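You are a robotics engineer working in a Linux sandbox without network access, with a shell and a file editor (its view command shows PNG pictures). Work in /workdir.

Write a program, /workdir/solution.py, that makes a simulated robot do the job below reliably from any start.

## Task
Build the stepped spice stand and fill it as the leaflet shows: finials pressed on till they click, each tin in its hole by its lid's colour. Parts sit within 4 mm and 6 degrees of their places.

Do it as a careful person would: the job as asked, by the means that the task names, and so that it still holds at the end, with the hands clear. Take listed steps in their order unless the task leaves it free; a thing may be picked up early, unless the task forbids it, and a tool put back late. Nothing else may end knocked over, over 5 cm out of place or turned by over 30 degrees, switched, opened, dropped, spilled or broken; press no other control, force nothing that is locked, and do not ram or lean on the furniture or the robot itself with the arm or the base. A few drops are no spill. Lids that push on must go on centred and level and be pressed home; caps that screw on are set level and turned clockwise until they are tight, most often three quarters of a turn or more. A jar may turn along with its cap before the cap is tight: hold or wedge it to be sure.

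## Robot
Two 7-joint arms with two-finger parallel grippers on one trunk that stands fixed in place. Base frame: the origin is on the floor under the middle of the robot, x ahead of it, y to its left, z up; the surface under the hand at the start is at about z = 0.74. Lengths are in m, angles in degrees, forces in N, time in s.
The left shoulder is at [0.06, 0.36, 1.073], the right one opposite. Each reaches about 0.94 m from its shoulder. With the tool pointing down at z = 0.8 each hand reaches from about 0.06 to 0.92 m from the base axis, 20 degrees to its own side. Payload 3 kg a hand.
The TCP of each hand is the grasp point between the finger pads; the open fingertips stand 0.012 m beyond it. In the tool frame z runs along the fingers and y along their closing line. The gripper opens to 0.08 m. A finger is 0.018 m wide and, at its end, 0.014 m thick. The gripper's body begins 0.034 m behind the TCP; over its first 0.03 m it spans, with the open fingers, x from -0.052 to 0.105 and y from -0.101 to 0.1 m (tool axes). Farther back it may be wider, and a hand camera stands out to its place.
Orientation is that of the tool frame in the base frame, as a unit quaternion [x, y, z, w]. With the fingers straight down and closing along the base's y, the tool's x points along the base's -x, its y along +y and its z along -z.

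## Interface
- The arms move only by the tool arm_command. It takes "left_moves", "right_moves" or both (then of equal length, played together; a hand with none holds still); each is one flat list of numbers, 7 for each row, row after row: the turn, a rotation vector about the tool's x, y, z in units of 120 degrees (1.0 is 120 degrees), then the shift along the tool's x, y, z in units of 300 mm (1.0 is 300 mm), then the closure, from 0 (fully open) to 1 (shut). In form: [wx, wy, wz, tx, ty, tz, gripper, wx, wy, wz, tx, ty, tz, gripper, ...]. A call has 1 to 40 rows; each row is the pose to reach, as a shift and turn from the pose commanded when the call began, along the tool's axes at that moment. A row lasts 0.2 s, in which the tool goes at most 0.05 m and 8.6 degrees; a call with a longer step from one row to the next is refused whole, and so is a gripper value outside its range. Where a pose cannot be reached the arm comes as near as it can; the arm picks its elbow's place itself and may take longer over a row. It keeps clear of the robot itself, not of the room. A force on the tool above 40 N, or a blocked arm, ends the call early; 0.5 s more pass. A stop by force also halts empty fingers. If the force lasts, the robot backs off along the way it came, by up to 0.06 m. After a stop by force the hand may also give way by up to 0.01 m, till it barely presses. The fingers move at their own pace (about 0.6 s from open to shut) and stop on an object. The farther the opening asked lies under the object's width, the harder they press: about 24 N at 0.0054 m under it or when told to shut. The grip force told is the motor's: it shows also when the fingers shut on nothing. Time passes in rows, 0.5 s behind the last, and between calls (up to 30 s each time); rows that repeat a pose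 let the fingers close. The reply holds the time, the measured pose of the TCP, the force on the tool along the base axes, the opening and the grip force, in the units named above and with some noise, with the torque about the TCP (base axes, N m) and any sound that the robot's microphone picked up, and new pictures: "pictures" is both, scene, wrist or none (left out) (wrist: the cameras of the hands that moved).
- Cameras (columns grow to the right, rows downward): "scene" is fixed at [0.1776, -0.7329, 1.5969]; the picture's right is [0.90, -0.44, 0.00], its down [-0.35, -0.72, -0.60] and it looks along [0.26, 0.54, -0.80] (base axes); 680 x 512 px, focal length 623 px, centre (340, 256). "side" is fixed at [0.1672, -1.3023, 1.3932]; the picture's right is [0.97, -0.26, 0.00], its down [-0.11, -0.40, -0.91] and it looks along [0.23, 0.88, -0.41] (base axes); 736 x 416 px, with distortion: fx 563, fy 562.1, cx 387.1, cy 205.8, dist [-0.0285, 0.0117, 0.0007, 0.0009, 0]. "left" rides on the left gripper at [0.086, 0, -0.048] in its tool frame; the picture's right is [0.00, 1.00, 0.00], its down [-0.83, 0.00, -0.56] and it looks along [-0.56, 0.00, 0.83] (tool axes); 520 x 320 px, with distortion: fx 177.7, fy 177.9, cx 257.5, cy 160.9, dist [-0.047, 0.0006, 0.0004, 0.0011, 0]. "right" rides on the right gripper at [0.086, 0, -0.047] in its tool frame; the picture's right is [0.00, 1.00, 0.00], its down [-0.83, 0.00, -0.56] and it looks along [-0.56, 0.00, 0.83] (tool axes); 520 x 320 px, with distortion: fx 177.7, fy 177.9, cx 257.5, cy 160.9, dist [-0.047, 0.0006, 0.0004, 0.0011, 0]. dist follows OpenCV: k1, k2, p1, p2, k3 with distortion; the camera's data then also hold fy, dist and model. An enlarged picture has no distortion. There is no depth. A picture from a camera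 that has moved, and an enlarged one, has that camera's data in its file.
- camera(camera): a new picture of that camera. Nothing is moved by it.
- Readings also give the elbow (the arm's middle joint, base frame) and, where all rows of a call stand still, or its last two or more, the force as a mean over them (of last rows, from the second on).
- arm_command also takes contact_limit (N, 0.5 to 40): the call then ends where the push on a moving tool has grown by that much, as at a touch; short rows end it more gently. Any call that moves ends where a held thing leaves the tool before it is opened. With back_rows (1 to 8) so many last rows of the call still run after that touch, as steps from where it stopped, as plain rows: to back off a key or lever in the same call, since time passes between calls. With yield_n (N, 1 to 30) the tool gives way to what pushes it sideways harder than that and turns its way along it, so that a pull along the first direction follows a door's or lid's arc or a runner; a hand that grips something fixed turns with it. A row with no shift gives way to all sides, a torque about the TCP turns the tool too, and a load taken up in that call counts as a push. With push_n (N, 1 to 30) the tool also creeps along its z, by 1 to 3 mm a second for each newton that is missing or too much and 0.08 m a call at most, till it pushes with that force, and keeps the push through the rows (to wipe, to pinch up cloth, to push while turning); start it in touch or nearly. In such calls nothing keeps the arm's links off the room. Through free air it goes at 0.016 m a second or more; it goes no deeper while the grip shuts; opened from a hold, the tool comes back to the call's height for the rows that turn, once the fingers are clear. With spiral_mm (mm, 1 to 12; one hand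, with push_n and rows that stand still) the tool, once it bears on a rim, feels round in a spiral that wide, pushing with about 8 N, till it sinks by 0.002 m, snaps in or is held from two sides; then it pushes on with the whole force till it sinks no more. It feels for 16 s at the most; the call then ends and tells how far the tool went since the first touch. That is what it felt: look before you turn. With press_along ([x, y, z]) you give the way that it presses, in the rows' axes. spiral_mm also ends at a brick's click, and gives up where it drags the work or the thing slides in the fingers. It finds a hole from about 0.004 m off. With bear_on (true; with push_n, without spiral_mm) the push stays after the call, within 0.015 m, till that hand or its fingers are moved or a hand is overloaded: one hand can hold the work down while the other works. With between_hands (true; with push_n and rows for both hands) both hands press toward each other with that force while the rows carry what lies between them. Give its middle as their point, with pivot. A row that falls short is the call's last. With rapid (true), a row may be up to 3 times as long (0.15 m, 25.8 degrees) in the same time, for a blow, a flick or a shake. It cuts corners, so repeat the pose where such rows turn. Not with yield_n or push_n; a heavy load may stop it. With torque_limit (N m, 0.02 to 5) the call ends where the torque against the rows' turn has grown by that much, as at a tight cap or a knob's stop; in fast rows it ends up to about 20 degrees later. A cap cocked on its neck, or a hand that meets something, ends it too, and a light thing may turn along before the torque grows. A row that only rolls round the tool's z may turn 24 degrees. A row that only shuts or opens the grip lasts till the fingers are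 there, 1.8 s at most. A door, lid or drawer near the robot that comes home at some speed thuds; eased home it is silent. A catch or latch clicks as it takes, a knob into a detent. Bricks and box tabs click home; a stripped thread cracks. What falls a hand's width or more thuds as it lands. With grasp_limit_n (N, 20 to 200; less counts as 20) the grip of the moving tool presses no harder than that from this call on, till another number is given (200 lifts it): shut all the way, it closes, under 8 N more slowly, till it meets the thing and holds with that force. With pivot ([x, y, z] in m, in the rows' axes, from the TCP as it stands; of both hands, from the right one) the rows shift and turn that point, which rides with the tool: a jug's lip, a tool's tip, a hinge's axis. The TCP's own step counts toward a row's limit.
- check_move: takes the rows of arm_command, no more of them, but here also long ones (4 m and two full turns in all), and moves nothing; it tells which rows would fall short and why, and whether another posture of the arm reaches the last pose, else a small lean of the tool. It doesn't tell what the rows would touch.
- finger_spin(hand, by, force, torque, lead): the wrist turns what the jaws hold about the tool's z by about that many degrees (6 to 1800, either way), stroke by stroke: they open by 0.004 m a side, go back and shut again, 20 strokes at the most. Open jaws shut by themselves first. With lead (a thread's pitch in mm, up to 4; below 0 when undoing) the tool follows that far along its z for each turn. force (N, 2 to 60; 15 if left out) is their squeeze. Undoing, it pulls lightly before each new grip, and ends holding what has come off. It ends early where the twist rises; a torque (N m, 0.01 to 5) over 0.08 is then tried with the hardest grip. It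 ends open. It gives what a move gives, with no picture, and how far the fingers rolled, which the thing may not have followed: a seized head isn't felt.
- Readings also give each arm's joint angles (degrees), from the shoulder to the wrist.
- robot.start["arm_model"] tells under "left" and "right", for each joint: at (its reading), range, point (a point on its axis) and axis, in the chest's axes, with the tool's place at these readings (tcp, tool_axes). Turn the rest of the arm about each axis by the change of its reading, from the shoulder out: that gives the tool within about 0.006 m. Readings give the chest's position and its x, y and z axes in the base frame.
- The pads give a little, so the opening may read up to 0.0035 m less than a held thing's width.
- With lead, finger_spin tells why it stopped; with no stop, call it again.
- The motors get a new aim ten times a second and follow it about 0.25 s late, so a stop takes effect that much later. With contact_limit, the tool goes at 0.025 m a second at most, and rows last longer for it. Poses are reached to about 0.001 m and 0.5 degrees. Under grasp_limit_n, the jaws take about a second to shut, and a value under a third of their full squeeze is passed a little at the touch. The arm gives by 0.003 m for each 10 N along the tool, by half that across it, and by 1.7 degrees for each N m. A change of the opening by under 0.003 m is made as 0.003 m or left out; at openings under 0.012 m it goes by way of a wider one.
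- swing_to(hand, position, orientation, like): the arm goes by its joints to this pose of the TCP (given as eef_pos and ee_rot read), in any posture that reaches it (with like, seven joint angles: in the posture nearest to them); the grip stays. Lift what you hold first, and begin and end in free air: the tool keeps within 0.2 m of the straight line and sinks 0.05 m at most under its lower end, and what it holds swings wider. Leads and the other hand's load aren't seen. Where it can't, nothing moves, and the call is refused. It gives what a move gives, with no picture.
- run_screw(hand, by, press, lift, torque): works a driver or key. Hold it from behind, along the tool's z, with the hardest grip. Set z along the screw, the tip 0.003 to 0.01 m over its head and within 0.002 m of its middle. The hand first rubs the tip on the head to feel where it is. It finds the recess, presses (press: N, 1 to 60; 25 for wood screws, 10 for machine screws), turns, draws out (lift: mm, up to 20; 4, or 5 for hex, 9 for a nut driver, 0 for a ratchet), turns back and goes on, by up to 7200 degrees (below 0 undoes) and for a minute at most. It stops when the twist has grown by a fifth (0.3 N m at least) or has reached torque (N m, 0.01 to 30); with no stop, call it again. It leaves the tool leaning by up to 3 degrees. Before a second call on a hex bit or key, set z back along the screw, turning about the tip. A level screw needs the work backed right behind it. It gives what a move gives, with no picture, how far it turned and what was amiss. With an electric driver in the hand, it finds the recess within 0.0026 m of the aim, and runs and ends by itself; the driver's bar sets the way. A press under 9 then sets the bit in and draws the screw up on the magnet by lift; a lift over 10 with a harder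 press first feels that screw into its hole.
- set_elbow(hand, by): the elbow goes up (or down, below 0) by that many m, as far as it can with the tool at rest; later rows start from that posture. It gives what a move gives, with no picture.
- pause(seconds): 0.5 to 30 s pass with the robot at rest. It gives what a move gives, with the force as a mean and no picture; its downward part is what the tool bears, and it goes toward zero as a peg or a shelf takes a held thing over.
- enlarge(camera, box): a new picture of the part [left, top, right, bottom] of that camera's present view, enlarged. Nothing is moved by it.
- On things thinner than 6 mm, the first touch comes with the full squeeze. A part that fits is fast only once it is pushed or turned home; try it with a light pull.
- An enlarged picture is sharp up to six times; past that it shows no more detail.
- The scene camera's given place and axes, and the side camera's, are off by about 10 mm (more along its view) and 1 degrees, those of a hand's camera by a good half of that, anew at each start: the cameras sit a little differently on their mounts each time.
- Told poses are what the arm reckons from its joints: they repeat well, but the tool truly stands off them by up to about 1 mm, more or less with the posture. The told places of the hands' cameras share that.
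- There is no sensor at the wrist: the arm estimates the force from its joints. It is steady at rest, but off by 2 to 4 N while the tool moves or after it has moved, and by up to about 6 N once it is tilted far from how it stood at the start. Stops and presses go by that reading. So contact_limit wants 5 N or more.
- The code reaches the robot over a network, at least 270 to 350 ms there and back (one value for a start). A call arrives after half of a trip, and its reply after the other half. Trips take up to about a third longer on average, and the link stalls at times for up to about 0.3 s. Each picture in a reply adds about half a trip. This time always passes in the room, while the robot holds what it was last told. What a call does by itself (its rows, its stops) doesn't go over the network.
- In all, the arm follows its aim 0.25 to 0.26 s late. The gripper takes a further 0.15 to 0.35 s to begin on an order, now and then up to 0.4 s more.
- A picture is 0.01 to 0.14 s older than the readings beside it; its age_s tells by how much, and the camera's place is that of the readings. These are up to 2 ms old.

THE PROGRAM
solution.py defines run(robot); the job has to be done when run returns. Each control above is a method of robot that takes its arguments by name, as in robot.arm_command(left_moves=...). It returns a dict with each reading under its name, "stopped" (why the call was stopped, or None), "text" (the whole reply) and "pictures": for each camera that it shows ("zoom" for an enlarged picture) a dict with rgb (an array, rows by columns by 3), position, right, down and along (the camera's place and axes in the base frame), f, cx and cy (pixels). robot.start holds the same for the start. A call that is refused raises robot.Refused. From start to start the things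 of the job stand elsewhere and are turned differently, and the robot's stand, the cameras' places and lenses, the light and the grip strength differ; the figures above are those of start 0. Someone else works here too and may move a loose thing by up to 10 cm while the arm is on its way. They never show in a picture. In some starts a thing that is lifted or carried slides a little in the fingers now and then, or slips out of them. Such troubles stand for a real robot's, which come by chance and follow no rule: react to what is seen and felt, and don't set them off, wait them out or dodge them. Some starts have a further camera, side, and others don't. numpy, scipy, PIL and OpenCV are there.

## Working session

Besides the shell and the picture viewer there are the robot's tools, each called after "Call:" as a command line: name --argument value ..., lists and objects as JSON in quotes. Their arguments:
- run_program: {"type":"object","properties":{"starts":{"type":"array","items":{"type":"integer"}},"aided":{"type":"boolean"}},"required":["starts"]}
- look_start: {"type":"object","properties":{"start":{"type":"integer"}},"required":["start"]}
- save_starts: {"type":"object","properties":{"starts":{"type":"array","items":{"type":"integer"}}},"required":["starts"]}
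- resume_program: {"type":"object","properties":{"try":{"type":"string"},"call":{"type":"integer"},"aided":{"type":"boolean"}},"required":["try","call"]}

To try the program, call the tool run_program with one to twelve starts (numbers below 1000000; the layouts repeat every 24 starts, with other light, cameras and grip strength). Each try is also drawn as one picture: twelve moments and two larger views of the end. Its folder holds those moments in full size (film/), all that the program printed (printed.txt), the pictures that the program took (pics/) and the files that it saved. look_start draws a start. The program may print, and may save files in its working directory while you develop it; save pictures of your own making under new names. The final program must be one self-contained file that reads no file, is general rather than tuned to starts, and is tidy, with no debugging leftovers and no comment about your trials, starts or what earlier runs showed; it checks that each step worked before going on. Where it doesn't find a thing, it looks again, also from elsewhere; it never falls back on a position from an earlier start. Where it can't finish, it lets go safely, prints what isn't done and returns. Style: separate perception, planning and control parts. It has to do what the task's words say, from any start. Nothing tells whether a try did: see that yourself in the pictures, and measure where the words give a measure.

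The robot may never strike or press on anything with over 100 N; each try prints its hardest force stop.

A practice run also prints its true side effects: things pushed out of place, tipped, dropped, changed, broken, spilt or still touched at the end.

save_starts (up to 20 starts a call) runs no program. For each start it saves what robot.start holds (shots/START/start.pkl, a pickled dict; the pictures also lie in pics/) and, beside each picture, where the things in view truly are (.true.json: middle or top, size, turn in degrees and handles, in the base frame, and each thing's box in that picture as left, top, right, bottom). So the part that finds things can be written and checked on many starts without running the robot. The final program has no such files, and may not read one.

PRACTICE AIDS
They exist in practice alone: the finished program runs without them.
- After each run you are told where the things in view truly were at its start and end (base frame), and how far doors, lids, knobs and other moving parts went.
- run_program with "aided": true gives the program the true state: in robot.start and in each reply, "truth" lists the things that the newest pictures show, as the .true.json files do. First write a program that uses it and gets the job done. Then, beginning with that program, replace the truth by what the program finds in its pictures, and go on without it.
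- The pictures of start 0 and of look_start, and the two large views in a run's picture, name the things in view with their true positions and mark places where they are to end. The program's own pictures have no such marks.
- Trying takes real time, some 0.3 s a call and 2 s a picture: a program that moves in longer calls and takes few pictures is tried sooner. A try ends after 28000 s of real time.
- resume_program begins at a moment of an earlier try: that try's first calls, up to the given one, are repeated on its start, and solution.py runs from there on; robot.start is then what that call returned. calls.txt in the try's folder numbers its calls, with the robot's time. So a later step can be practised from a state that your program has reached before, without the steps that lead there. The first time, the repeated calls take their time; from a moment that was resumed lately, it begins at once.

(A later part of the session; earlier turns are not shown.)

```bash
cat /tmp/bash_jobs.1000/75bd1ba642a6/rc 2>/dev/null; wc -l /tmp/r1[ab].txt /tmp/r0[ab].txt; sort /tmp/r1[ab].txt | grep DIFF | cut -c1-250
```

```text
   39 /tmp/r1a.txt
   37 /tmp/r1b.txt
   67 /tmp/r0a.txt
   67 /tmp/r0b.txt
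  210 total
019_start2 26 DIFF 34s [('stepped side', [372.0, -271.0, 771.0], 112, 0.86)] ('was', []) {'stepped side': 1}
019_start3 26 DIFF 70s [('stepped side', [411.0, -227.0, 771.0], 111, 0.84)] ('was', []) {'stepped side': 1}
019_start7 26 DIFF 64s [('stepped side', [428.0, -203.0, 789.0], 74, 0.74)] ('was', []) {'stepped side': 1}
033_start41 101 DIFF 4s [] ('was', [('yellow tin', [724.0, 387.0, 757.0], 90)]) 
033_start48 108 DIFF 21s [('purple tin', [385.0, 34.0, 892.0], 1, 0.78)] ('was', []) {'tin': 1}
033_start50 66 DIFF 7s [('finial', [592.0, -255.0, 764.0], 0, 0.68)] ('was', []) {'finial': 1}
034_start0 321 DIFF 17s [('purple tin', [363.0, -178.0, 839.0], 50, 0.85), ('white tin', [376.0, -115.0, 811.0], 0, 0.67)] ('was', [('white tin', [376.0, -116.0, 811.0], 0)]) {'tin': 9}
```

```bash
cd /workdir/dev; wc -l src/*.py; cat src/00_geometry.py src/10_models.py
```

```text
  103 src/00_geometry.py
  266 src/10_models.py
  206 src/20_vision.py
  382 src/30_search.py
  375 src/40_planning.py
  175 src/50_control.py
  458 src/60_job.py
 1965 total
"""Build the stepped spice stand and fill it as its leaflet shows.

The file has six parts: geometry, models of the things, perception, planning, control and the job.
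Poses are 4 x 4 matrices in the base frame; lengths are in metres and angles in degrees.
"""
from contextlib import suppress
from dataclasses import dataclass, field, replace
from functools import cache, cached_property
from itertools import compress, islice, pairwise, product

import cv2
import numpy as np
from scipy.optimize import linear_sum_assignment
from scipy.spatial import KDTree
from scipy.spatial.transform import Rotation

# ======================================================================================
# Geometry
# ======================================================================================

MM = 0.001
UP = np.array([0.0, 0.0, 1.0])


def frame(position=(0, 0, 0), rotation=None):
    pose = np.eye(4)
    pose[:3, 3] = position
    if rotation is not None:
        pose[:3, :3] = rotation
    return pose


def shift(x=0.0, y=0.0, z=0.0):
    return frame((x, y, z))


def turn(x=0.0, y=0.0, z=0.0):
    """The pose that turns by the rotation vector (x, y, z)."""
    return frame(rotation=Rotation.from_rotvec([x, y, z], degrees=True).as_matrix())


def inverse(pose):
    return np.linalg.inv(pose)


def transform(pose, points):
    return np.asarray(points) @ pose[:3, :3].T + pose[:3, 3]


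def place_of(pose):
    return pose[:3, 3]


def turn_vector(pose):
    return Rotation.from_matrix(pose[:3, :3]).as_rotvec(degrees=True)


def norm(vectors):
    return np.linalg.norm(vectors, axis=-1)


def unit(vectors):
    return vectors / np.maximum(norm(vectors), 1e-12)[..., None]


def wrap(angle, period=360.0):
    return (angle + period / 2) % period - period / 2


def bearing(vector):
    return float(np.degrees(np.arctan2(vector[1], vector[0])))


def angle_between(a, b):
    return float(np.degrees(np.arccos(np.clip(unit(a) @ unit(b), -1, 1))))


def swing(a, b):
    """The least turn that takes direction a to direction b."""
    return turn(*unit(np.cross(a, b)) * angle_between(a, b))


def lean_of(pose):
    return angle_between(pose[:3, 2], UP)


def heading_of(pose):
    """The turn about the vertical that remains once the pose is set level."""
    return bearing((swing(pose[:3, 2], UP) @ pose)[:3, 0])


def pose_gap(a, b):
    """Distance and angle between two poses."""
    return norm(place_of(a) - place_of(b)), norm(turn_vector(inverse(a) @ b))


FINGERS_DOWN = turn(y=180)


def tool_pose(position, heading, tilt=0.0):
    """Fingers down, the hand's camera looking towards `heading`; `tilt` raises the camera's side."""
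    return frame(position) @ turn(z=heading) @ turn(y=tilt) @ FINGERS_DOWN


# ======================================================================================
# Models of the things (their figures in millimetres)
# ======================================================================================

def spaced(low, high, step):
    """The middles of equal pieces of a span, none longer than `step`."""
    count = max(1, int(np.ceil((high - low) / step)))
    return low + (np.arange(count) + 0.5) * (high - low) / count


def outline(x0, x1, y0, y1, z):
    corners = [(x0, y0, z), (x1, y0, z), (x1, y1, z), (x0, y1, z)]
    return list(zip(corners, corners[1:] + corners[:1]))


def box_edges(x0, x1, y0, y1, z0, z1):
    uprights = [((x, y, z0), (x, y, z1)) for x in (x0, x1) for y in (y0, y1)]
    return outline(x0, x1, y0, y1, z0) + outline(x0, x1, y0, y1, z1) + uprights


class Shape:
    """A rigid thing: the solids that it fills and the edges that a camera sees on it.

    boxes and slots: (x0, x1, y0, y1, z0, z1); rods and bores: upright (x, y, radius, z0, z1);
    balls: (z, radius); lines: pairs of points; rings: level circles (x, y, z, radius).
    `period` is the turn about z after which it looks the same, 0 for a round thing.
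    `skin` names its colour, which it has all over or within the box `patch`.
    """

    def __init__(self, name, skin, period, boxes=(), rods=(), balls=(), slots=(), bores=(), lines=(), rings=(),
                 step=4.0, patch=(-999, 999) * 3):
        self.name, self.skin, self.period, self.step = name, skin, period, step * MM
        self.boxes, self.rods, self.balls, self.slots, self.bores, self.lines, self.rings, self.patch = (
            np.array(items, float) * MM for items in (boxes, rods, balls, slots, bores, lines, rings, patch))
        ends = [(b[0::2], b[1::2]) for b in self.boxes]
        ends += [((x - r, y - r, z0), (x + r, y + r, z1)) for x, y, r, z0, z1 in self.rods]
        ends += [((-r, -r, z - r), (r, r, z + r)) for z, r in self.balls]
        self.low, self.high = np.min(ends, axis=(0, 1)), np.max(ends, axis=(0, 1))
        self.middle = (self.low + self.high) / 2
        self.radius = norm(self.high - self.low) / 2
        self.corners = np.array(list(product(*zip(self.low, self.high))))
        self.box_corners = np.array([corner for low, high in ends for corner in product(*zip(low, high))])

    @cached_property
    def creases(self):
        """Points and directions along the edges that don't depend on the viewpoint."""
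        points, ways = [np.empty((0, 3))], [np.empty((0, 3))]
        for a, b in self.lines:
            along = spaced(0, norm(b - a), self.step)[:, None]
            points.append(a + along * unit(b - a))
            ways.append(np.tile(unit(b - a), (len(along), 1)))
        for x, y, z, r in self.rings:
            t = spaced(0, 2 * np.pi, min(self.step / r, 0.5))
            points.append(np.c_[x + r * np.cos(t), y + r * np.sin(t), np.full(len(t), z)])
            ways.append(np.c_[-np.sin(t), np.cos(t), 0 * t])
        return np.vstack(points), np.vstack(ways)

    def contour(self, eye):
        """Points and directions along all edges and outlines as seen from `eye`, hidden or not."""
        points, ways = [self.creases[0]], [self.creases[1]]
        for x, y, r, z0, z1 in self.rods:
            offset = eye[:2] - (x, y)
            if norm(offset) > 1.5 * r:
                z = spaced(z0, z1, min(self.step, 2.5 * MM))
                for t in np.radians(bearing(offset)) + np.arccos(r / norm(offset)) * np.array([1, -1]):
                    points.append(np.c_[0 * z + x + r * np.cos(t), 0 * z + y + r * np.sin(t), z])
                    ways.append(np.tile(UP, (len(z), 1)))
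        for z, r in self.balls:
            sight = eye - z * UP
            near = min(r / norm(sight), 0.9)
            a = unit(np.cross(sight, [0.3, 0.9, 0.1]))
            b = np.cross(unit(sight), a)
            t = spaced(0, 2 * np.pi, self.step / r)[:, None]
            rim = z * UP + r * near * unit(sight) + r * np.sqrt(1 - near ** 2) * (np.cos(t) * a + np.sin(t) * b)
            free = ~self.hides(rim, 2 * rim - eye, 0.3 * MM)
            points.append(rim[free])
            ways.append((np.cos(t) * b - np.sin(t) * a)[free])
        return np.vstack(points), np.vstack(ways)

    @cached_property
    def surface(self):
        """Points spread over the outside."""
        step, points = 1.5 * self.step, []
        for box in self.boxes:
            spans = [spaced(box[2 * i], box[2 * i + 1], step) for i in range(3)]
            for i in range(3):
                points += product(*spans[:i], box[2 * i:2 * i + 2], *spans[i + 1:])
        for x, y, r, z0, z1 in self.rods:
            circle = [(np.cos(t), np.sin(t)) for t in spaced(0, 2 * np.pi, min(step / r, 1.0))]
            points += [(x + r * c, y + r * s, z) for c, s in circle for z in spaced(z0, z1, step)]
            points += [(x + k * r * c, y + k * r * s, z) for c, s in circle for k in (0.4, 0.8) for z in (z0, z1)]
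        for z, r in self.balls:
            points += list(z * UP + r * unit(np.array(list(product(spaced(-1, 1, 0.5), repeat=3)))))
        points = np.array(points)
        return points[np.abs(self.distance(points)) < 0.2 * MM]

    @cached_property
    def bulk(self):
        """Points over the outside and, at half height, inside."""
        core = np.vstack([self.surface[::4] * (1, 1, 0) + self.middle * UP, self.middle])
        return np.vstack([self.surface, core[self.distance(core) < -3 * MM]])

    @cached_property
    def skin_points(self):
        points = self.surface[((self.surface >= self.patch[0::2]) & (self.surface <= self.patch[1::2])).all(axis=1)]
        return np.random.default_rng(0).permutation(points)[:300]

    def distance(self, points):
        """Signed distance of points from the solid, below zero inside."""
        def outside(excess):
            return norm(np.maximum(excess, 0)) + np.minimum(excess.max(axis=1), 0)

        def from_box(box):
            return outside(np.maximum(box[0::2] - points, points - box[1::2]))

        def from_rod(rod):
            x, y, r, z0, z1 = rod
            return outside(np.c_[norm(points[:, :2] - (x, y)) - r, np.maximum(z0 - points[:, 2], points[:, 2] - z1)])

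        solids = [*map(from_box, self.boxes), *map(from_rod, self.rods)]
        solids += [norm(points - z * UP) - r for z, r in self.balls]
        hollows = [*map(from_box, self.slots), *map(from_rod, self.bores)]
        return np.max([np.min(solids, axis=0)] + [-gap for gap in hollows], axis=0)

    def hides(self, points, eye, shrink):
        """Which points lie behind the solid, taken `shrink` smaller all round, as seen from `eye`."""
        rays = eye - points + 1e-12
        hidden = np.zeros(len(points), bool)

        def crosses(enter, leave):
            return (enter < leave) & (leave > 0) & (enter < 1)

        def through_round(offset, ray, r):
            a, b = (ray * ray).sum(axis=1), (offset * ray).sum(axis=1)
            root = np.sqrt(np.maximum(b * b - a * ((offset * offset).sum(axis=1) - r * r), 0))
            return (-b - root) / a, (-b + root) / a

        for box in self.boxes:
            t0, t1 = (box[0::2] + shrink - points) / rays, (box[1::2] - shrink - points) / rays
            hidden |= crosses(np.minimum(t0, t1).max(axis=1), np.maximum(t0, t1).min(axis=1))
        for x, y, r, z0, z1 in self.rods:
            enter, leave = through_round(points[:, :2] - (x, y), rays[:, :2], r - shrink)
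            t0, t1 = (z0 + shrink - points[:, 2]) / rays[:, 2], (z1 - shrink - points[:, 2]) / rays[:, 2]
            hidden |= crosses(np.maximum(enter, np.minimum(t0, t1)), np.minimum(leave, np.maximum(t0, t1)))
        for z, r in self.balls:
            hidden |= crosses(*through_round(points - z * UP, rays, r - shrink))
        return hidden


# The stand's frame: origin under the plinth's middle, x towards the high step, y along the rails.
PLINTH_TOP, SLOT_FLOOR, SLOT_Y, ROW_X, RISER_PIN_Y, RISER_PIN = 20, 8, 137, 31, 76.5, 14
LOW_STEP, HIGH_STEP, SIDE_PIN, RISER_HEIGHT, RAIL_HEIGHT, TIN_HEIGHT = 42, 77, 18, 35, 9, 80
HOLE_YS = (102, 51, 0, -51, -102)
FINIAL_BALL, FINIAL_HEIGHT, TIN_RADIUS = 14, 23.5, 18.3
TABLE_Z, MAT_Z, FINGERTIPS = 0.740, 0.752, 0.012

PLINTH = Shape(
    "plinth", "wood", 360,
    boxes=[(-75, 75, -160, 160, 0, PLINTH_TOP)],
    rods=[(ROW_X, y, 4, PLINTH_TOP, PLINTH_TOP + RISER_PIN) for y in (-RISER_PIN_Y, RISER_PIN_Y)],
    slots=[(-62.8, 62.8, y - 8.8, y + 8.8, SLOT_FLOOR, 50) for y in (-SLOT_Y, SLOT_Y)],
    lines=box_edges(-75, 75, -160, 160, 0, PLINTH_TOP)
    + [line for y in (-SLOT_Y, SLOT_Y) for line in outline(-62.8, 62.8, y - 8.8, y + 8.8, PLINTH_TOP)],
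    rings=[(ROW_X, y, PLINTH_TOP + RISER_PIN - 0.3, 3.8) for y in (-RISER_PIN_Y, RISER_PIN_Y)], step=5)

SIDE = Shape(
    "stepped side", "wood", 360,
    boxes=[(-62, 62, -8, 8, 0, LOW_STEP), (0, 62, -8, 8, 0, HIGH_STEP)],
    rods=[(-ROW_X, 0, 4, LOW_STEP, LOW_STEP + SIDE_PIN), (ROW_X, 0, 4, HIGH_STEP, HIGH_STEP + SIDE_PIN)],
    lines=outline(-61.8, 61.8, -8, 8, 0) + outline(-61.8, 0, -8, 8, LOW_STEP) + outline(0, 61.8, -8, 8, HIGH_STEP)
    + [((x, y, z0), (x, y, z1)) for y in (-8, 8)
       for x, z0, z1 in ((-61.8, 0, LOW_STEP), (0, LOW_STEP, HIGH_STEP), (61.8, 0, HIGH_STEP))],
    rings=[(-ROW_X, 0, LOW_STEP + SIDE_PIN - 0.4, 3.9), (ROW_X, 0, HIGH_STEP + SIDE_PIN - 0.4, 3.9)], step=3)

RISER = Shape(
    "riser block", "wood", 180,
    boxes=[(-28, 28, -126, 126, 0, RISER_HEIGHT)],
    bores=[(0, y, 4.6, -20, 60) for y in (-RISER_PIN_Y, RISER_PIN_Y)],
    lines=box_edges(-28, 28, -126, 126, 0, RISER_HEIGHT),
    rings=[(0, y, z, 4.6) for y in (-RISER_PIN_Y, RISER_PIN_Y) for z in (0, RISER_HEIGHT)])

RAIL_HOLES = [(y, 19) for y in HOLE_YS] + [(-SLOT_Y, 4.55), (SLOT_Y, 4.55)]
RAIL = Shape(
    "holed rail", "wood", 180,
    boxes=[(-28, 28, -149, 149, 0, RAIL_HEIGHT)],
    bores=[(0, y, r, -30, 40) for y, r in RAIL_HOLES],
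    lines=box_edges(-28, 28, -149, 149, 0, RAIL_HEIGHT),
    rings=[(0, y, z, r) for y, r in RAIL_HOLES for z in (0, RAIL_HEIGHT)])

FINIAL = Shape(
    "finial", "dark wood", 0,
    rods=[(0, 0, 8.7, 0, 10)], balls=[(FINIAL_BALL, 9.5)], rings=[(0, 0, 0, 8.7)], step=1.5,
    patch=(-10, 10, -10, 10, 19, 30))

TIN = Shape(
    "tin", "label", 0,
    rods=[(0, 0, 18.2, 0, TIN_HEIGHT)],
    rings=[(0, 0, 0.2, 17.95), (0, 0, 79.8, 18.05)] + [(0, 0, z, TIN_RADIUS) for z in (12.6, 17.5, 54.5, 62.6, 65.7)],
    step=3, patch=(-20, 20, -20, 20, 19, 53))

# The leaflet's frame lies in the middle of its picture of the stand from above, which is drawn to this scale.
DRAWN = 0.457
LEAFLET = Shape(
    "leaflet", "wood", 360,
    boxes=[(-48, 249, -109, 311, -7, 0)],
    lines=outline(*DRAWN * np.array([-75, 75, -160, 160]), 0),
    rings=[(DRAWN * x, DRAWN * y, 0, DRAWN * TIN_RADIUS) for x in (-ROW_X, ROW_X) for y in HOLE_YS],
    step=4, patch=(-32, 32, -71, 71, -1, 1))


@dataclass(eq=False)
class Thing:
    shape: Shape
    pose: np.ndarray
    colour: str = ""

    @property
    def name(self):
        return f"{self.colour} {self.shape.name}".strip()

    @property
    def middle(self):
        return transform(self.pose, self.shape.middle)

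    @property
    def corners(self):
        return transform(self.pose, self.shape.corners)

    @property
    def surface(self):
        return transform(self.pose, self.shape.surface)

    def distance(self, points):
        return self.shape.distance(transform(inverse(self.pose), points))

    def hides(self, points, eye, shrink):
        back = inverse(self.pose)
        return self.shape.hides(transform(back, points), transform(back, eye), shrink)

    def lies_over(self, other):
        """Whether some of this thing is in the other or above it."""
        return self is not other and other.hides(self.surface, other.middle - 100 * UP, 3 * MM).any()


@cache
def gripper_shape(opening_mm, whole):
    """The hand in its tool frame: body and fingers and, if `whole`, also plug, camera and wrist."""
    boxes = [(-22, 22, -103, 103, -45, -34), (-31, 31, -104, 104, -125, -45)]
    if whole:
        boxes += [(-55, -30, -17, 17, -100, -40), (68, 110, -16, 16, -82, -36), (30, 70, -8, 8, -105, -70),
                  (-48, 48, -48, 48, -230, -105)]
    for x, inner, outer, z0, z1 in ((9, 0, 15, -6, 12), (10, 0, 20, -12, -6), (12, 8, 27, -34, -12)):
        a, b = opening_mm / 2 + inner, opening_mm / 2 + outer
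        boxes += [(-x, x, a, b, z0, z1), (-x, x, -b, -a, z0, z1)]
    return Shape("gripper", "", 360, boxes=boxes)


def gripper(pose, opening, whole=True):
    return Thing(gripper_shape(round(opening / MM), whole), pose)


# The forearm's end: z along the axis of the sixth joint, whose housing stands out to one side, x towards the elbow.
FOREARM = Shape("forearm", "", 360, rods=[(0, 0, 55, -56, 125)], boxes=[(0, 150, -40, 40, -40, 125)])
UPPER_ARM_LENGTH, FOREARM_LENGTH, FOREARM_KINK, WRIST_BACK, WRIST_ASIDE = 0.3266, 0.3928, 12.1, 0.207, 0.088
```

```bash
cd /workdir/dev; cat src/20_vision.py src/30_search.py
```

```text
# ======================================================================================
# Perception: pictures, and fitting models to their edges
# ======================================================================================

def camera_pose(picture):
    axes = np.column_stack([picture["right"], picture["down"], picture["along"]])
    return frame(picture["position"], Rotation.from_matrix(axes).as_matrix())


@dataclass(eq=False)
class Eye:
    """A hand's camera: its told mount, how its true mount differs from that, and its colour cast."""
    mount: np.ndarray
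    correction: np.ndarray = field(default_factory=frame)
    cast: tuple = (0.0, 0.0, 0.0)

    def tint(self, rgb):
        """Colours as (red over green, blue over green, brightness), all logarithms, with the cast taken out."""
        logs = np.log(np.concatenate([rgb, rgb.mean(axis=-1, keepdims=True)], axis=-1) + 6)
        return logs[..., [0, 2, 3]] - logs[..., 1:2] * np.float32([1, 1, 0]) - np.float32(self.cast)


class View:
    """An enlarged picture from a hand's camera."""

    def __init__(self, picture, eye, opening):
        self.rgb, self.eye = picture["rgb"], eye
        self.focal, self.centre = picture["f"], np.array([picture["cx"], picture["cy"]]) - 0.5
        self.tool = camera_pose(picture) @ inverse(eye.mount)
        self.gripper = gripper(self.tool, opening, whole=False)

    @property
    def pose(self):
        return self.tool @ self.eye.mount @ self.eye.correction

    @cached_property
    def smooth(self):
        return cv2.GaussianBlur(self.rgb.astype(np.float32), (0, 0), 0.7)

    @cached_property
    def coarse(self):
        return cv2.GaussianBlur(self.smooth, (0, 0), self.focal / 400)

    @cached_property
    def slopes(self):
        return [cv2.Sobel(self.smooth, -1, dx, 1 - dx, ksize=3, scale=1 / 8) for dx in (1, 0)]

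    @cached_property
    def grain(self):
        """The slope from which on a change of colour counts as an edge."""
        return max(2.0, 1.5 * float(np.median(np.hypot(*map(norm, self.slopes)))))

    def project(self, points):
        """Pixels and depths of points, and which of them fall into the picture."""
        local = transform(inverse(self.pose), points)
        depth = np.maximum(local[..., 2], 0.01)
        pixels = self.focal * local[..., :2] / depth[..., None] + self.centre
        within = (pixels > 3).all(axis=-1) & (pixels < np.array(self.rgb.shape[1::-1]) - 4).all(axis=-1)
        return pixels, depth, within & (local[..., 2] > 0.01)

    def sees(self, points, thing, others):
        """Which of a thing's points are in the picture and not hidden by it, by others or by the hand."""
        seen, eye = self.project(points)[2], place_of(self.pose)
        blockers = [(thing, 0.3 * MM), (self.gripper, -1.5 * MM)] + [(other, 0.1 * MM) for other in others]
        sight = thing.middle - eye
        for rank, (blocker, shrink) in enumerate(blockers):
            offset = blocker.middle - eye
            miss = norm(offset - np.clip(offset @ sight / (sight @ sight), 0, 1) * sight)
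            if seen.any() and miss < blocker.shape.radius + thing.shape.radius and (rank == 0 or blocker is not thing):
                seen[seen] = ~blocker.hides(points[seen], eye, shrink)
        return seen

    def mask(self, things):
        """The pixels that the hand and the things' boxes cover."""
        mask = np.zeros(self.rgb.shape[:2], np.uint8)
        for thing in [self.gripper, *things]:
            for box in thing.shape.boxes:
                corners = np.array(list(product(*(box.reshape(3, 2) + (-2 * MM, 2 * MM)))))
                pixels = self.project(transform(thing.pose, corners))[0]
                cv2.fillConvexPoly(mask, cv2.convexHull(pixels.round().astype(np.int32)), 255)
        return mask

    @staticmethod
    def sample(image, pixels):
        grid = np.atleast_3d(pixels) if pixels.ndim == 3 else pixels[None]
        values = cv2.remap(image, grid.astype(np.float32), None, cv2.INTER_LINEAR, borderMode=cv2.BORDER_REPLICATE)
        return values if pixels.ndim == 3 else values[0]

    def edges_across(self, pixels, normals, reach):
        """Offsets and strengths (0 to 1) of the edges that cross each normal within `reach` pixels."""
        step = 0.5 if reach < 8 else 1.0
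        offsets = step * np.arange(-int(reach / step) - 2, int(reach / step) + 3)
        ways = np.c_[-normals[:, 1], normals[:, 0]]
        line = pixels[:, None] + offsets[:, None] * normals[:, None]
        gx, gy = (sum(self.sample(slope, line + k * ways[:, None]) for k in (-1.5, 0, 1.5)) / 3 for slope in self.slopes)
        across = norm(gx * normals[:, 0, None, None] + gy * normals[:, 1, None, None])
        along = norm(gx * ways[:, 0, None, None] + gy * ways[:, 1, None, None])
        before, here, after = across[:, :-2], across[:, 1:-1], across[:, 2:]
        peak = (here > before) & (here >= after)
        place = offsets[1:-1] + step * np.clip(0.5 * (before - after) / np.minimum(before - 2 * here + after, -1e-6), -1, 1)
        sharp = np.maximum(here - 1.5 * along[:, 1:-1], 0)
        strongest = cv2.dilate(here, np.ones((1, int(6 / step) + 1), np.uint8)) + 1e-6
        return place, peak * sharp ** 2 / (sharp ** 2 + self.grain ** 2) * np.minimum(2 * here / strongest, 1) ** 2


class Trace:
    """A thing's visible contour in one view, with the picture's edges near it."""

    def __init__(self, thing, view, others, blur):
        points, ways = thing.shape.contour(transform(inverse(thing.pose), place_of(view.pose)))
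        points, ways = transform(thing.pose, points), ways @ thing.pose[:3, :3].T
        pixels, depth, _ = view.project(points)
        strides = (view.project(points + 0.1 * MM * ways)[0] - pixels) * thing.shape.step / (0.1 * MM)
        seen = view.sees(points, thing, others)
        self.view, self.points, self.count = view, points[seen], int(seen.sum())
        if self.count:
            self.normals = unit(strides[seen]) @ [[0, 1], [-1, 0]]
            self.weight = np.minimum(norm(strides[seen]) / 3, 1)
            self.blur = np.clip(blur * view.focal / depth[seen], 0.6, 30)
            self.offsets, self.strengths = view.edges_across(pixels[seen], self.normals, 2.5 * self.blur.max())

    def rates(self):
        """How far each point moves along its normal, in pixels, for a metre along the base's axes."""
        pose = self.view.pose
        local = transform(inverse(pose), self.points)
        rates = np.c_[self.normals, -(self.normals * local[:, :2]).sum(axis=1) / local[:, 2]]
        return (rates * self.view.focal / local[:, 2:]) @ pose[:3, :3].T

    def jacobian(self, axes):
        """Pixel motion for a shift along and a turn (radians) about the given axes."""
        rates = self.rates()
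        return np.c_[rates @ axes[:3, :3], np.cross(self.points - place_of(axes), rates) @ axes[:3, :3]]

    def pull(self, moved):
        """Where the nearby edges draw each point, and how firmly, once the points have moved so far."""
        share = self.strengths * np.exp(-0.5 * ((self.offsets - moved[:, None]) / self.blur[:, None]) ** 2)
        total = share.sum(axis=1) + 1e-9
        return (share * self.offsets).sum(axis=1) / total, self.weight * total / (total + 0.15) / (2 * self.blur) ** 2

    def matches(self):
        return (self.strengths * (np.abs(self.offsets) < np.maximum(self.blur, 1.2)[:, None])).max(axis=1)


@dataclass
class Group:
    """Things that move as one in a fit, within `spread` (3 shifts in mm, 3 turns) along `axes`."""
    things: list
    spread: tuple
    axes: np.ndarray = None


def stiffness(spread):
    return 1 / np.r_[np.array(spread[:3]) * MM, np.radians(spread[3:])] ** 2


def small_motion(twist):
    return frame(twist[:3]) @ turn(*np.degrees(twist[3:]))


def fit(groups, views, others, blur, eye=None):
    """Move the groups, and with `eye` that camera's mount, till their contours lie on the pictures' edges.

    `blur` is about how far off they may be; it is narrowed step by step.
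    """
    members = [thing for group in groups for thing in group.things]
    scene = members + [other for other in others if other not in members]
    axes = [frame(group.things[0].middle) if group.axes is None else group.axes for group in groups]
    springs = np.concatenate([stiffness(group.spread) for group in groups] + [stiffness((6, 6, 12, 1, 1, 1))])
    total = np.zeros(len(springs))
    for width in np.r_[np.geomspace(blur, 0.25 * MM, 2 + int(np.log(blur / (0.25 * MM)) / 0.55)), 0.2 * MM]:
        traces, rows = [], []
        for k, group in enumerate(groups):
            for thing, view in product(group.things, views):
                trace = Trace(thing, view, scene, width)
                if trace.count:
                    row = np.zeros((trace.count, len(springs)))
                    row[:, 6 * k:6 * k + 6] = trace.jacobian(axes[k])
                    if view.eye is eye:
                        row[:, -6:] = -trace.jacobian(view.pose)
                    traces.append(trace)
                    rows.append(row)
        step = np.zeros(len(springs))
        for _ in range(5):
            matrix, vector = np.diag(springs), -springs * total
            for trace, row in zip(traces, rows):
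                target, firmness = trace.pull(row @ step)
                matrix = matrix + row.T @ (row * firmness[:, None])
                vector = vector + row.T @ (target * firmness)
            step = np.linalg.solve(matrix, vector)
        total += step
        for k, group in enumerate(groups):
            motion = small_motion(step[6 * k:6 * k + 6])
            for thing in group.things:
                thing.pose = axes[k] @ motion @ inverse(axes[k]) @ thing.pose
            axes[k] = frame(place_of(axes[k] @ motion), axes[k][:3, :3])
        if eye:
            eye.correction = eye.correction @ small_motion(step[-6:])


def edge_support(things, views, others, slack=0.6 * MM):
    """The share of the things' visible contour that lies on edges, and how many points that is."""
    traces = [trace for thing, view in product(things, views) if (trace := Trace(thing, view, others, slack)).count]
    count = sum(trace.weight.sum() for trace in traces)
    return sum(trace.weight @ trace.matches() for trace in traces) / max(count, 1e-9), count


# ======================================================================================
# Perception: finding things, their colours and the ground
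# ======================================================================================

# Tints of the things' skins, each with its spread, of the tins' lids, and of the plinth's top.
SKINS = {
    "wood": ((0.27, -0.41, 4.6), (0.2, 0.22, 1.8)),
    "dark wood": ((0.27, -0.19, 4.1), (0.21, 0.2, 0.8)),
    "label": ((0.08, -0.16, 4.9), (0.15, 0.17, 1.2)),
    "mat": ((-0.27, -0.06, 4.3), (0.17, 0.17, 1.2)),
}
LIDS = {
    "green": (-0.44, -0.60, 4.2), "brown": (0.22, -0.19, 4.5), "red": (0.73, -0.09, 4.6), "teal": (-0.75, -0.08, 4.4),
    "blue": (-0.13, 0.37, 4.6), "orange": (0.56, -0.56, 4.6), "yellow": (0.18, -1.15, 4.8), "black": (0.01, -0.04, 4.15),
    "white": (0.03, -0.07, 5.15), "purple": (0.35, 0.37, 4.5),
}
PLINTH_TINT = (0.26, -0.355, 4.85)
CELL, LAYER, WAYS = 2.5 * MM, 6 * MM, 12
LIKELY, SURE = 0.5, 0.68

# The ways in which a thing may rest, on level ground or propped up, each with the span of headings that differ.
# The usual way comes first.
RESTS = {
    PLINTH: [(frame(), 180)],
    SIDE: [(turn(x=lean), 360) for lean in (0, 90, -90, 108, -108, 75, -75)],
    RISER: [(frame(), 180), (turn(y=14), 360), (turn(y=90), 180), (turn(x=10), 360)],
    RAIL: [(frame(), 180), (turn(x=16), 360)],
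    FINIAL: [(frame(), 0), (turn(x=88), 360)],
    TIN: [(frame(), 0)] + [(turn(x=lean), 360) for lean in (90, 68, 45, 22)],
    LEAFLET: [(turn(y=-60), 90)],
}

# A fit may stick this far from the truth: a rail's by a hole or two, a finial's at an edge nearby.
NEAR_MISSES = {RAIL: [(0, y) for y in HOLE_YS], FINIAL: [(0, 0), (4, 0), (-4, 0), (0, 4), (0, -4)]}


def likeness(tints, skin):
    middle, spread = SKINS[skin]
    return 1 / (1 + norm((tints - np.float32(middle)) / np.float32(spread)) ** 6)


def tints_on(points, thing, views, others):
    """The tints that the views show at those of a thing's points that they see."""
    tints = [np.empty((0, 3))]
    for view in views:
        if len(seen := points[view.sees(points, thing, others)]):
            tints.append(view.eye.tint(view.sample(view.smooth, view.project(seen)[0])))
    return np.vstack(tints)


def colour_cast(plinth, views):
    """By how much the views show the plinth's top redder and bluer than it is."""
    top = PLINTH.surface[(PLINTH.surface[:, 2] > (PLINTH_TOP - 0.1) * MM) & (abs(PLINTH.surface[:, 1]) < 0.1)]
    tint = np.median(tints_on(transform(plinth.pose, top), plinth, views, []), axis=0)
    return tuple((tint - PLINTH_TINT) * (1, 1, 0))


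def tin_tint(tin, views, others, low=67, high=81):
    """The colour of a tin between two heights, at first that of its lid; None if too little of it shows."""
    points = TIN.surface[(TIN.surface[:, 2] > low * MM) & (TIN.surface[:, 2] < high * MM)]
    tints = tints_on(transform(tin.pose, points), tin, views, others)
    return np.median(tints, axis=0) if len(tints) > 5 else None


def colour_misses(tints, colours):
    """How far each tint (rows) is from each of the lids' colours (columns)."""
    return norm((np.reshape(tints, (-1, 1, 3)) - np.reshape([LIDS[colour] for colour in colours], (-1, 3))) * (1, 1, 0.4))


def name_colours(tints, colours):
    """A different colour for each tint, the likeliest all in all, and how far each is from its colour."""
    misses = colour_misses(tints, colours)
    rows, columns = linear_sum_assignment(misses ** 2)
    return [colours[k] for k in columns], misses[rows, columns]


def credit(thing, views, others):
    """From 0 to 1, how well the pictures bear a thing out by its edges and by its skin or its lid."""
    support, count = edge_support([thing], views, others)
    tints = tints_on(transform(thing.pose, thing.shape.skin_points), thing, views, others)
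    skin = min(1.0, 2 * (likeness(tints, thing.shape.skin).sum() + 2) / (len(tints) + 2))
    if thing.colour and (lid := tin_tint(thing, views, others)) is not None and colour_misses(lid, [thing.colour]) < 0.5:
        skin = 1.0
    return support * skin * min(1.0, count / 12)


def overlap(a, b):
    """How deep two things lie in one another."""
    if norm(a.middle - b.middle) > a.shape.radius + b.shape.radius:
        return 0.0
    return max(0.0, -a.distance(transform(b.pose, b.shape.bulk)).min(), -b.distance(transform(a.pose, a.shape.bulk)).min())


@cache
def stencil(shape, rest):
    """A resting thing seen from above: its pose, points on its edges with their bearings, points on its skin."""
    thing = Thing(shape, RESTS[shape][rest][0] @ frame(-shape.creases[0].mean(axis=0)))
    thing.pose = shift(z=-thing.surface[:, 2].min()) @ thing.pose
< truncated lines 306-322 >
...d=()):
        self.views, self.masks, self.layers = views, [view.mask(ignored) for view in views], {}
        self.middle, self.half, self.close = np.array(middle), np.array(half), max(half) < 0.3
        spans = [np.arange(m - h, m + h, CELL) for m, h in zip(middle, half)]
        self.grid = np.stack(np.meshgrid(*spans, indexing="ij"), axis=-1)

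    def covers(self, point, margin):
        return (abs(point[:2] - self.middle) < self.half - margin).all()

    def pictures(self, z):
        """Each view's colours and tints on the plane at height z, and where it sees that plane."""
        for view, mask in zip(self.views, self.masks):
            pixels, _, within = view.project(np.dstack([self.grid, np.full(self.grid.shape[:2], z)]))
            seen = cv2.erode((within & (view.sample(mask, pixels) == 0)).astype(np.uint8), np.ones((3, 3)))
            rgb = view.sample(view.coarse, pixels)
            yield rgb, view.eye.tint(rgb), seen.astype(np.float32)

    def layer(self, z):
        """Maps of the plane nearest to z: one for each bearing of an edge, one for each skin."""
        level = round(z / LAYER)
        if level not in self.layers:
            sums, weight = 0.0, 0.3
            for rgb, tints, seen in self.pictures(level * LAYER):
                gx, gy = (cv2.Sobel(np.log(rgb + 10), -1, dy, 1 - dy, ksize=3, scale=1 / 8) for dy in (0, 1))
                xx, yy, xy = (gx * gx).sum(axis=2), (gy * gy).sum(axis=2), (gx * gy).sum(axis=2)
                ridge = (xx + yy) / (cv2.dilate(xx + yy, np.ones((5, 5))) + 1e-6)
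                maps = [np.sqrt(ridge) * part / (xx + yy + 0.012) for part in (yy - xx, -2 * xy)]
                sums = sums + seen * np.array(maps + [likeness(tints, skin) for skin in SKINS])
                weight = weight + seen
            cos, sin, *skins = sums / weight
            doubled = np.linspace(0, 2 * np.pi, WAYS, endpoint=False).tolist()
            self.layers[level] = [cos * np.cos(t).item() + sin * np.sin(t).item() for t in doubled], dict(zip(SKINS, skins))
        return self.layers[level]

    def gather(self, maps, offsets):
        """The mean of the maps, each read at its offset from every cell."""
        total, size = np.zeros(self.grid.shape[:2], np.float32), self.grid.shape[:2]
        for source, cells in zip(maps, np.round(offsets[:, :2] / CELL).astype(int)):
            into = tuple(slice(max(0, -c), max(0, n - max(0, c))) for c, n in zip(cells, size))
            total[into] += source[tuple(slice(max(0, c), max(0, n + min(0, c))) for c, n in zip(cells, size))]
        return total / len(offsets)

    def guesses(self, shape, rest, ground, most):
        """The likeliest poses, with their scores, of a thing that rests so at the height `ground`."""
        pose, points, bearings, skin = stencil(shape, rest)
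        span = RESTS[shape][rest][1]
        headings = spaced(-span / 2, span / 2, min(np.degrees(1.6 * CELL / norm(points[:, :2]).max()), 15))
        best, which = np.zeros(self.grid.shape[:2], np.float32), np.zeros(self.grid.shape[:2])
        lengthwise = abs(wrap(bearings, 180)) < 45
        for heading in headings:
            ways = np.round((bearings + heading) * WAYS / 180).astype(int) % WAYS
            maps = [self.layer(ground + p[2])[0][k] for p, k in zip(points, ways)]
            offsets = transform(turn(z=heading), points)
            along, across = (self.gather(compress(maps, part), offsets[part]) for part in (lengthwise, ~lengthwise))
            if shape.period:
                score = across + (along - across) * lengthwise.mean()
            else:  # both have to show, or any long edge would pass for a lying tin
                score = np.sqrt(np.maximum(along, 0) * np.maximum(across, 0))
            if len(skin):
                maps = [self.layer(ground + p[2])[1][shape.skin] for p in skin]
                score *= 0.2 + 0.8 * self.gather(maps, transform(turn(z=heading), skin))
            which[score > best] = heading
            best = np.maximum(best, score)
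        peaks = np.argwhere((best == cv2.dilate(best, np.ones((7, 7)))) & (best > 0.08))
        peaks = sorted(map(tuple, peaks), key=lambda cell: -best[cell])[:most]
        return [(best[cell], shift(*self.grid[cell], ground) @ turn(z=which[cell]) @ pose) for cell in peaks]


def find_mat(views, middle, half):
    """The mat, as the rectangle round all that has its colour."""
    top = TopView(views, middle, half)
    green = (top.layer(MAT_Z)[1]["mat"] > 0.45).astype(np.uint8)
    count, labels, sizes, _ = cv2.connectedComponentsWithStats(cv2.morphologyEx(green, cv2.MORPH_OPEN, np.ones((2, 2))))
    if count < 2:
        return None
    areas = sizes[1:, cv2.CC_STAT_AREA]
    points = top.grid[np.isin(labels, 1 + np.flatnonzero(areas > 0.04 * areas.max()))]
    (x, y), (a, b), heading = cv2.minAreaRect((points / MM).astype(np.float32))
    shape = Shape("mat", "mat", 180, boxes=[(-a / 2, a / 2, -b / 2, b / 2, (TABLE_Z - MAT_Z) / MM, 0)])
    return Thing(shape, shift(x * MM, y * MM, MAT_Z) @ turn(z=heading))


def read_leaflet(leaflet, views):
    """The lids' colours in the leaflet's picture, back row first, each row from the left; None if unclear."""
    ring = np.array([(np.cos(t), np.sin(t), 0) for t in range(8)]) * 10
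    tints = []
    for x, y in product((ROW_X, -ROW_X), HOLE_YS):
        seen = tints_on(transform(leaflet.pose, (ring + (x, y, 0)) * DRAWN * MM), leaflet, views, [])
        if not len(seen):
            return None
        tints.append(np.median(seen, axis=0))
    colours, misses = name_colours(tints, list(LIDS))
    return colours if misses.max() < 0.6 else None


class Scene:
    """What is known of the things on the table. `stand` holds the plinth and what is seated on it."""

    KIT = {PLINTH: 1, LEAFLET: 1, RAIL: 2, SIDE: 2, RISER: 1, TIN: 10, FINIAL: 4}
    PARTS = (RAIL, SIDE, RISER, TIN, FINIAL)

    def __init__(self):
        self.things, self.stand, self.mat = [], [], None

    def others(self, *things):
        return [other for other in self.things if other not in things]

    def loose(self, *shapes):
        return [thing for thing in self.others(*self.stand) if thing.shape in shapes]

    def missing(self, shape):
        return self.KIT[shape] - sum(thing.shape is shape for thing in self.things)

    def inside_mat(self, points):
        """How far within the mat's edge points lie, seen from above."""
        local = transform(inverse(self.mat.pose), np.atleast_2d(points))
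        return (self.mat.shape.high[:2] - abs(local[:, :2])).min(axis=1)

    def beneath(self, thing):
        """The parts that a part lies over."""
        if thing.shape not in self.PARTS:
            return []
        return [other for other in self.others(*self.loose(LEAFLET))
                if norm(other.middle - thing.middle) < other.shape.radius + thing.shape.radius and thing.lies_over(other)]

    def grounds(self, top):
        """The heights at which a thing may rest: on the mat, on the table and, in a close view, on other things."""
        near = [thing for thing in self.others(*self.loose(LEAFLET)) if top.covers(thing.middle, -thing.shape.radius)]
        summit = max((thing.corners[:, 2].max() for thing in near if top.close), default=MAT_Z)
        return [MAT_Z, TABLE_Z, *np.arange(MAT_Z + 9 * MM, summit + 4 * MM, 9 * MM)]

    def may_rest(self, thing, ground):
        if any(leaflet.hides(thing.middle[None], thing.middle + (-1, 0, 1), 0.0)[0] for leaflet in self.loose(LEAFLET)):
            return False
        if ground > MAT_Z:
            return any(other.distance(thing.surface - 6 * MM * UP).min() < 0 for other in self.beneath(thing))
        if self.mat is None:
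            return ground == MAT_Z
        inside = self.inside_mat(thing.middle)[0]
        return inside > -12 * MM if ground == MAT_Z else inside < 8 * MM

    def looseness(self, thing):
        """How freely a resting thing may move in a fit: it is level unless it lies on the mat's edge or a thing."""
        inside = self.inside_mat(thing.corners) if self.mat else np.ones(1)
        level = inside.min() > 0 or inside.max() < 0 or (thing.shape.period == 0 and lean_of(thing.pose) < 20)
        if thing not in self.stand:
            level &= not self.beneath(thing)
        return (6, 6, 0.7, 0.3, 0.3, 5) if level else (6, 6, 5, 8, 8, 5)

    def settle(self, thing, views, blur):
        """Fit a resting thing to the views, and tell how well they bear it out."""
        fit([Group([thing], self.looseness(thing))], views, self.things, blur)
        return credit(thing, views, self.things)

    def weigh(self, thing, views, blur):
        """The best of a guess and of what it is easily mistaken for, with its worth.

        A guess is worth less if it is mostly hidden, or if it lies over other things, whose edges might pass for its own.
        """
        def worth_of(twin):
            worth = self.settle(twin, views, blur)
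            if self.beneath(twin):
                worth *= 0.65 if twin.shape is FINIAL else 0.8
            shown, whole = (edge_support([twin], views, others)[1] for others in (self.things, []))
            return worth * min(1.0, shown / (0.45 * whole + 1))

        def best(poses):
            twins = [Thing(thing.shape, pose) for pose in poses]
            return max(((worth_of(twin), twin) for twin in twins), key=lambda pair: pair[0])

        poses = [thing.pose]
        if thing.shape in (SIDE, PLINTH):
            poses.append(frame(thing.middle) @ turn(z=180) @ frame(-thing.middle) @ thing.pose)
        elif thing.shape.period == 0 and lean_of(thing.pose) > 40:
            poses.append(thing.pose @ shift(z=thing.shape.high[2]) @ turn(x=180))
        worth, thing = best(poses)
        for _ in range(2):
            if thing.shape in NEAR_MISSES and 0.25 < worth < 0.8:
                worth, thing = best(thing.pose @ shift(x * MM, y * MM) for x, y in NEAR_MISSES[thing.shape])
        return worth, thing

    def fit_held(self, thing, tool, views, blur):
        """Fit a held thing, which may have slid down between the pads, and tell how well its edges match."""
        best, held = (-1.0, thing.pose), thing.pose
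        for slide in (0, 6, 12, 18):
            if best[0] < SURE:
                thing.pose = shift(z=-slide * MM) @ held
                fit([Group([thing], (3, 0.7, 1.5 + slide / 4, 0.7, 4, 0.7), tool)], views, self.things, blur)
                support = edge_support([thing], views, self.things)[0] - slide / 200
                best = max(best, (support, thing.pose), key=lambda pair: pair[0])
        support, thing.pose = best
        return support

    def has_room(self, thing, slack=3.5 * MM):
        """Whether a thing is clear of the others. Tins have twice the slack, as they give way in their holes."""
        return all(overlap(thing, other) < slack * (1 + (thing.shape is other.shape is TIN)) for other in self.things)

    def guesses(self, shape, rest, top):
        """Where the top view may show a missing thing that rests so, the likeliest place first."""
        grounds = self.grounds(top) if self.missing(shape) else []
        scored = [(score, pose, ground) for ground in grounds for score, pose in top.guesses(shape, rest, ground, 70)]
        for _, pose, ground in sorted(scored, key=lambda guess: -guess[0]):
            if self.has_room(guess := Thing(shape, pose), 4.4 * MM) and self.may_rest(guess, ground):
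                yield guess

    def find(self, shape, top, blur=3 * MM):
        """Add those things of a shape that are missing and that the top view shows."""
        doubtful = []
        for rest in range(len(RESTS[shape])):
            patience = len(doubtful) + (24 if top.close else 4 + self.missing(shape))
            for guess in self.guesses(shape, rest, top):
                worth, thing = self.weigh(guess, top.views, blur)
                if worth > SURE and self.has_room(thing):
                    self.things.append(thing)
                else:
                    doubtful.append((worth, thing))
                if len(doubtful) >= patience or not self.missing(shape):
                    break
        for worth, thing in sorted(doubtful, key=lambda pair: -pair[0]):
            if self.missing(shape) and worth > LIKELY and self.has_room(thing):
                self.things.append(thing)

    def review(self, top):
        """Fit the stand and the loose things in a top view anew, and forget those that have gone."""
        if top.covers(self.stand[0].middle, -0.05):
            self.refind_stand(top)
        for thing in self.loose(*self.PARTS):
            if top.covers(thing.middle, 0.03) and self.settle(thing, top.views, 2 * MM) < LIKELY:
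                self.things.remove(thing)

    def refind_stand(self, top):
        """Fit the stand where it was or, if it isn't there, wherever the top view shows a plinth."""
        def tried_at(pose):
            parts = [Thing(thing.shape, pose @ inverse(self.stand[0].pose) @ thing.pose) for thing in self.stand]
            fit([Group(parts, (6, 6, 0.3, 0.05, 0.05, 3))], top.views, self.others(*self.stand), 3 * MM)
            return edge_support(parts, top.views, parts + self.others(*self.stand))[0], parts

        trials = [tried_at(self.stand[0].pose)]
        if trials[0][0] < SURE:
            trials += [tried_at(pose @ turn(z=flip)) for _, pose in top.guesses(PLINTH, 0, MAT_Z, 3) for flip in (0, 180)]
        support, parts = max(trials, key=lambda trial: trial[0])
        if support > LIKELY:
            for thing, part in zip(self.stand, parts):
                thing.pose = part.pose

    def confirm_colour(self, tin, views):
        """Whether a close view bears out a tin's colour; if not, it swaps colours with the tin that had its own.

        The lid's top may glare, so its side is used, set against the cream label in the same light.
        """
        lid, label = (tin_tint(tin, views, self.things, *span) for span in ((67, 79), (20, 52)))
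        if lid is None or label is None:
            return True
        tins = self.loose(TIN)
        misses = colour_misses(lid - label + SKINS["label"][0], [other.colour for other in tins])[0]
        best = tins[np.argmin(misses - [0.25 * (other is tin) for other in tins])]
        tin.colour, best.colour = best.colour, tin.colour
        return best is tin

    def name_tins(self, views):
        """Give the tins that have no colour yet one of those that are left; forget those that fit none."""
        tints = {tin: tin_tint(tin, views, self.things) for tin in self.loose(TIN) if not tin.colour}
        seen = [tin for tin in tints if tints[tin] is not None]
        left = [colour for colour in LIDS if all(thing.colour != colour for thing in self.things)]
        for tin, colour, miss in zip(seen, *name_colours([tints[tin] for tin in seen], left)):
            tin.colour = colour if miss < 0.45 else ""
        self.things = [thing for thing in self.things if thing.colour or thing.shape is not TIN]
```

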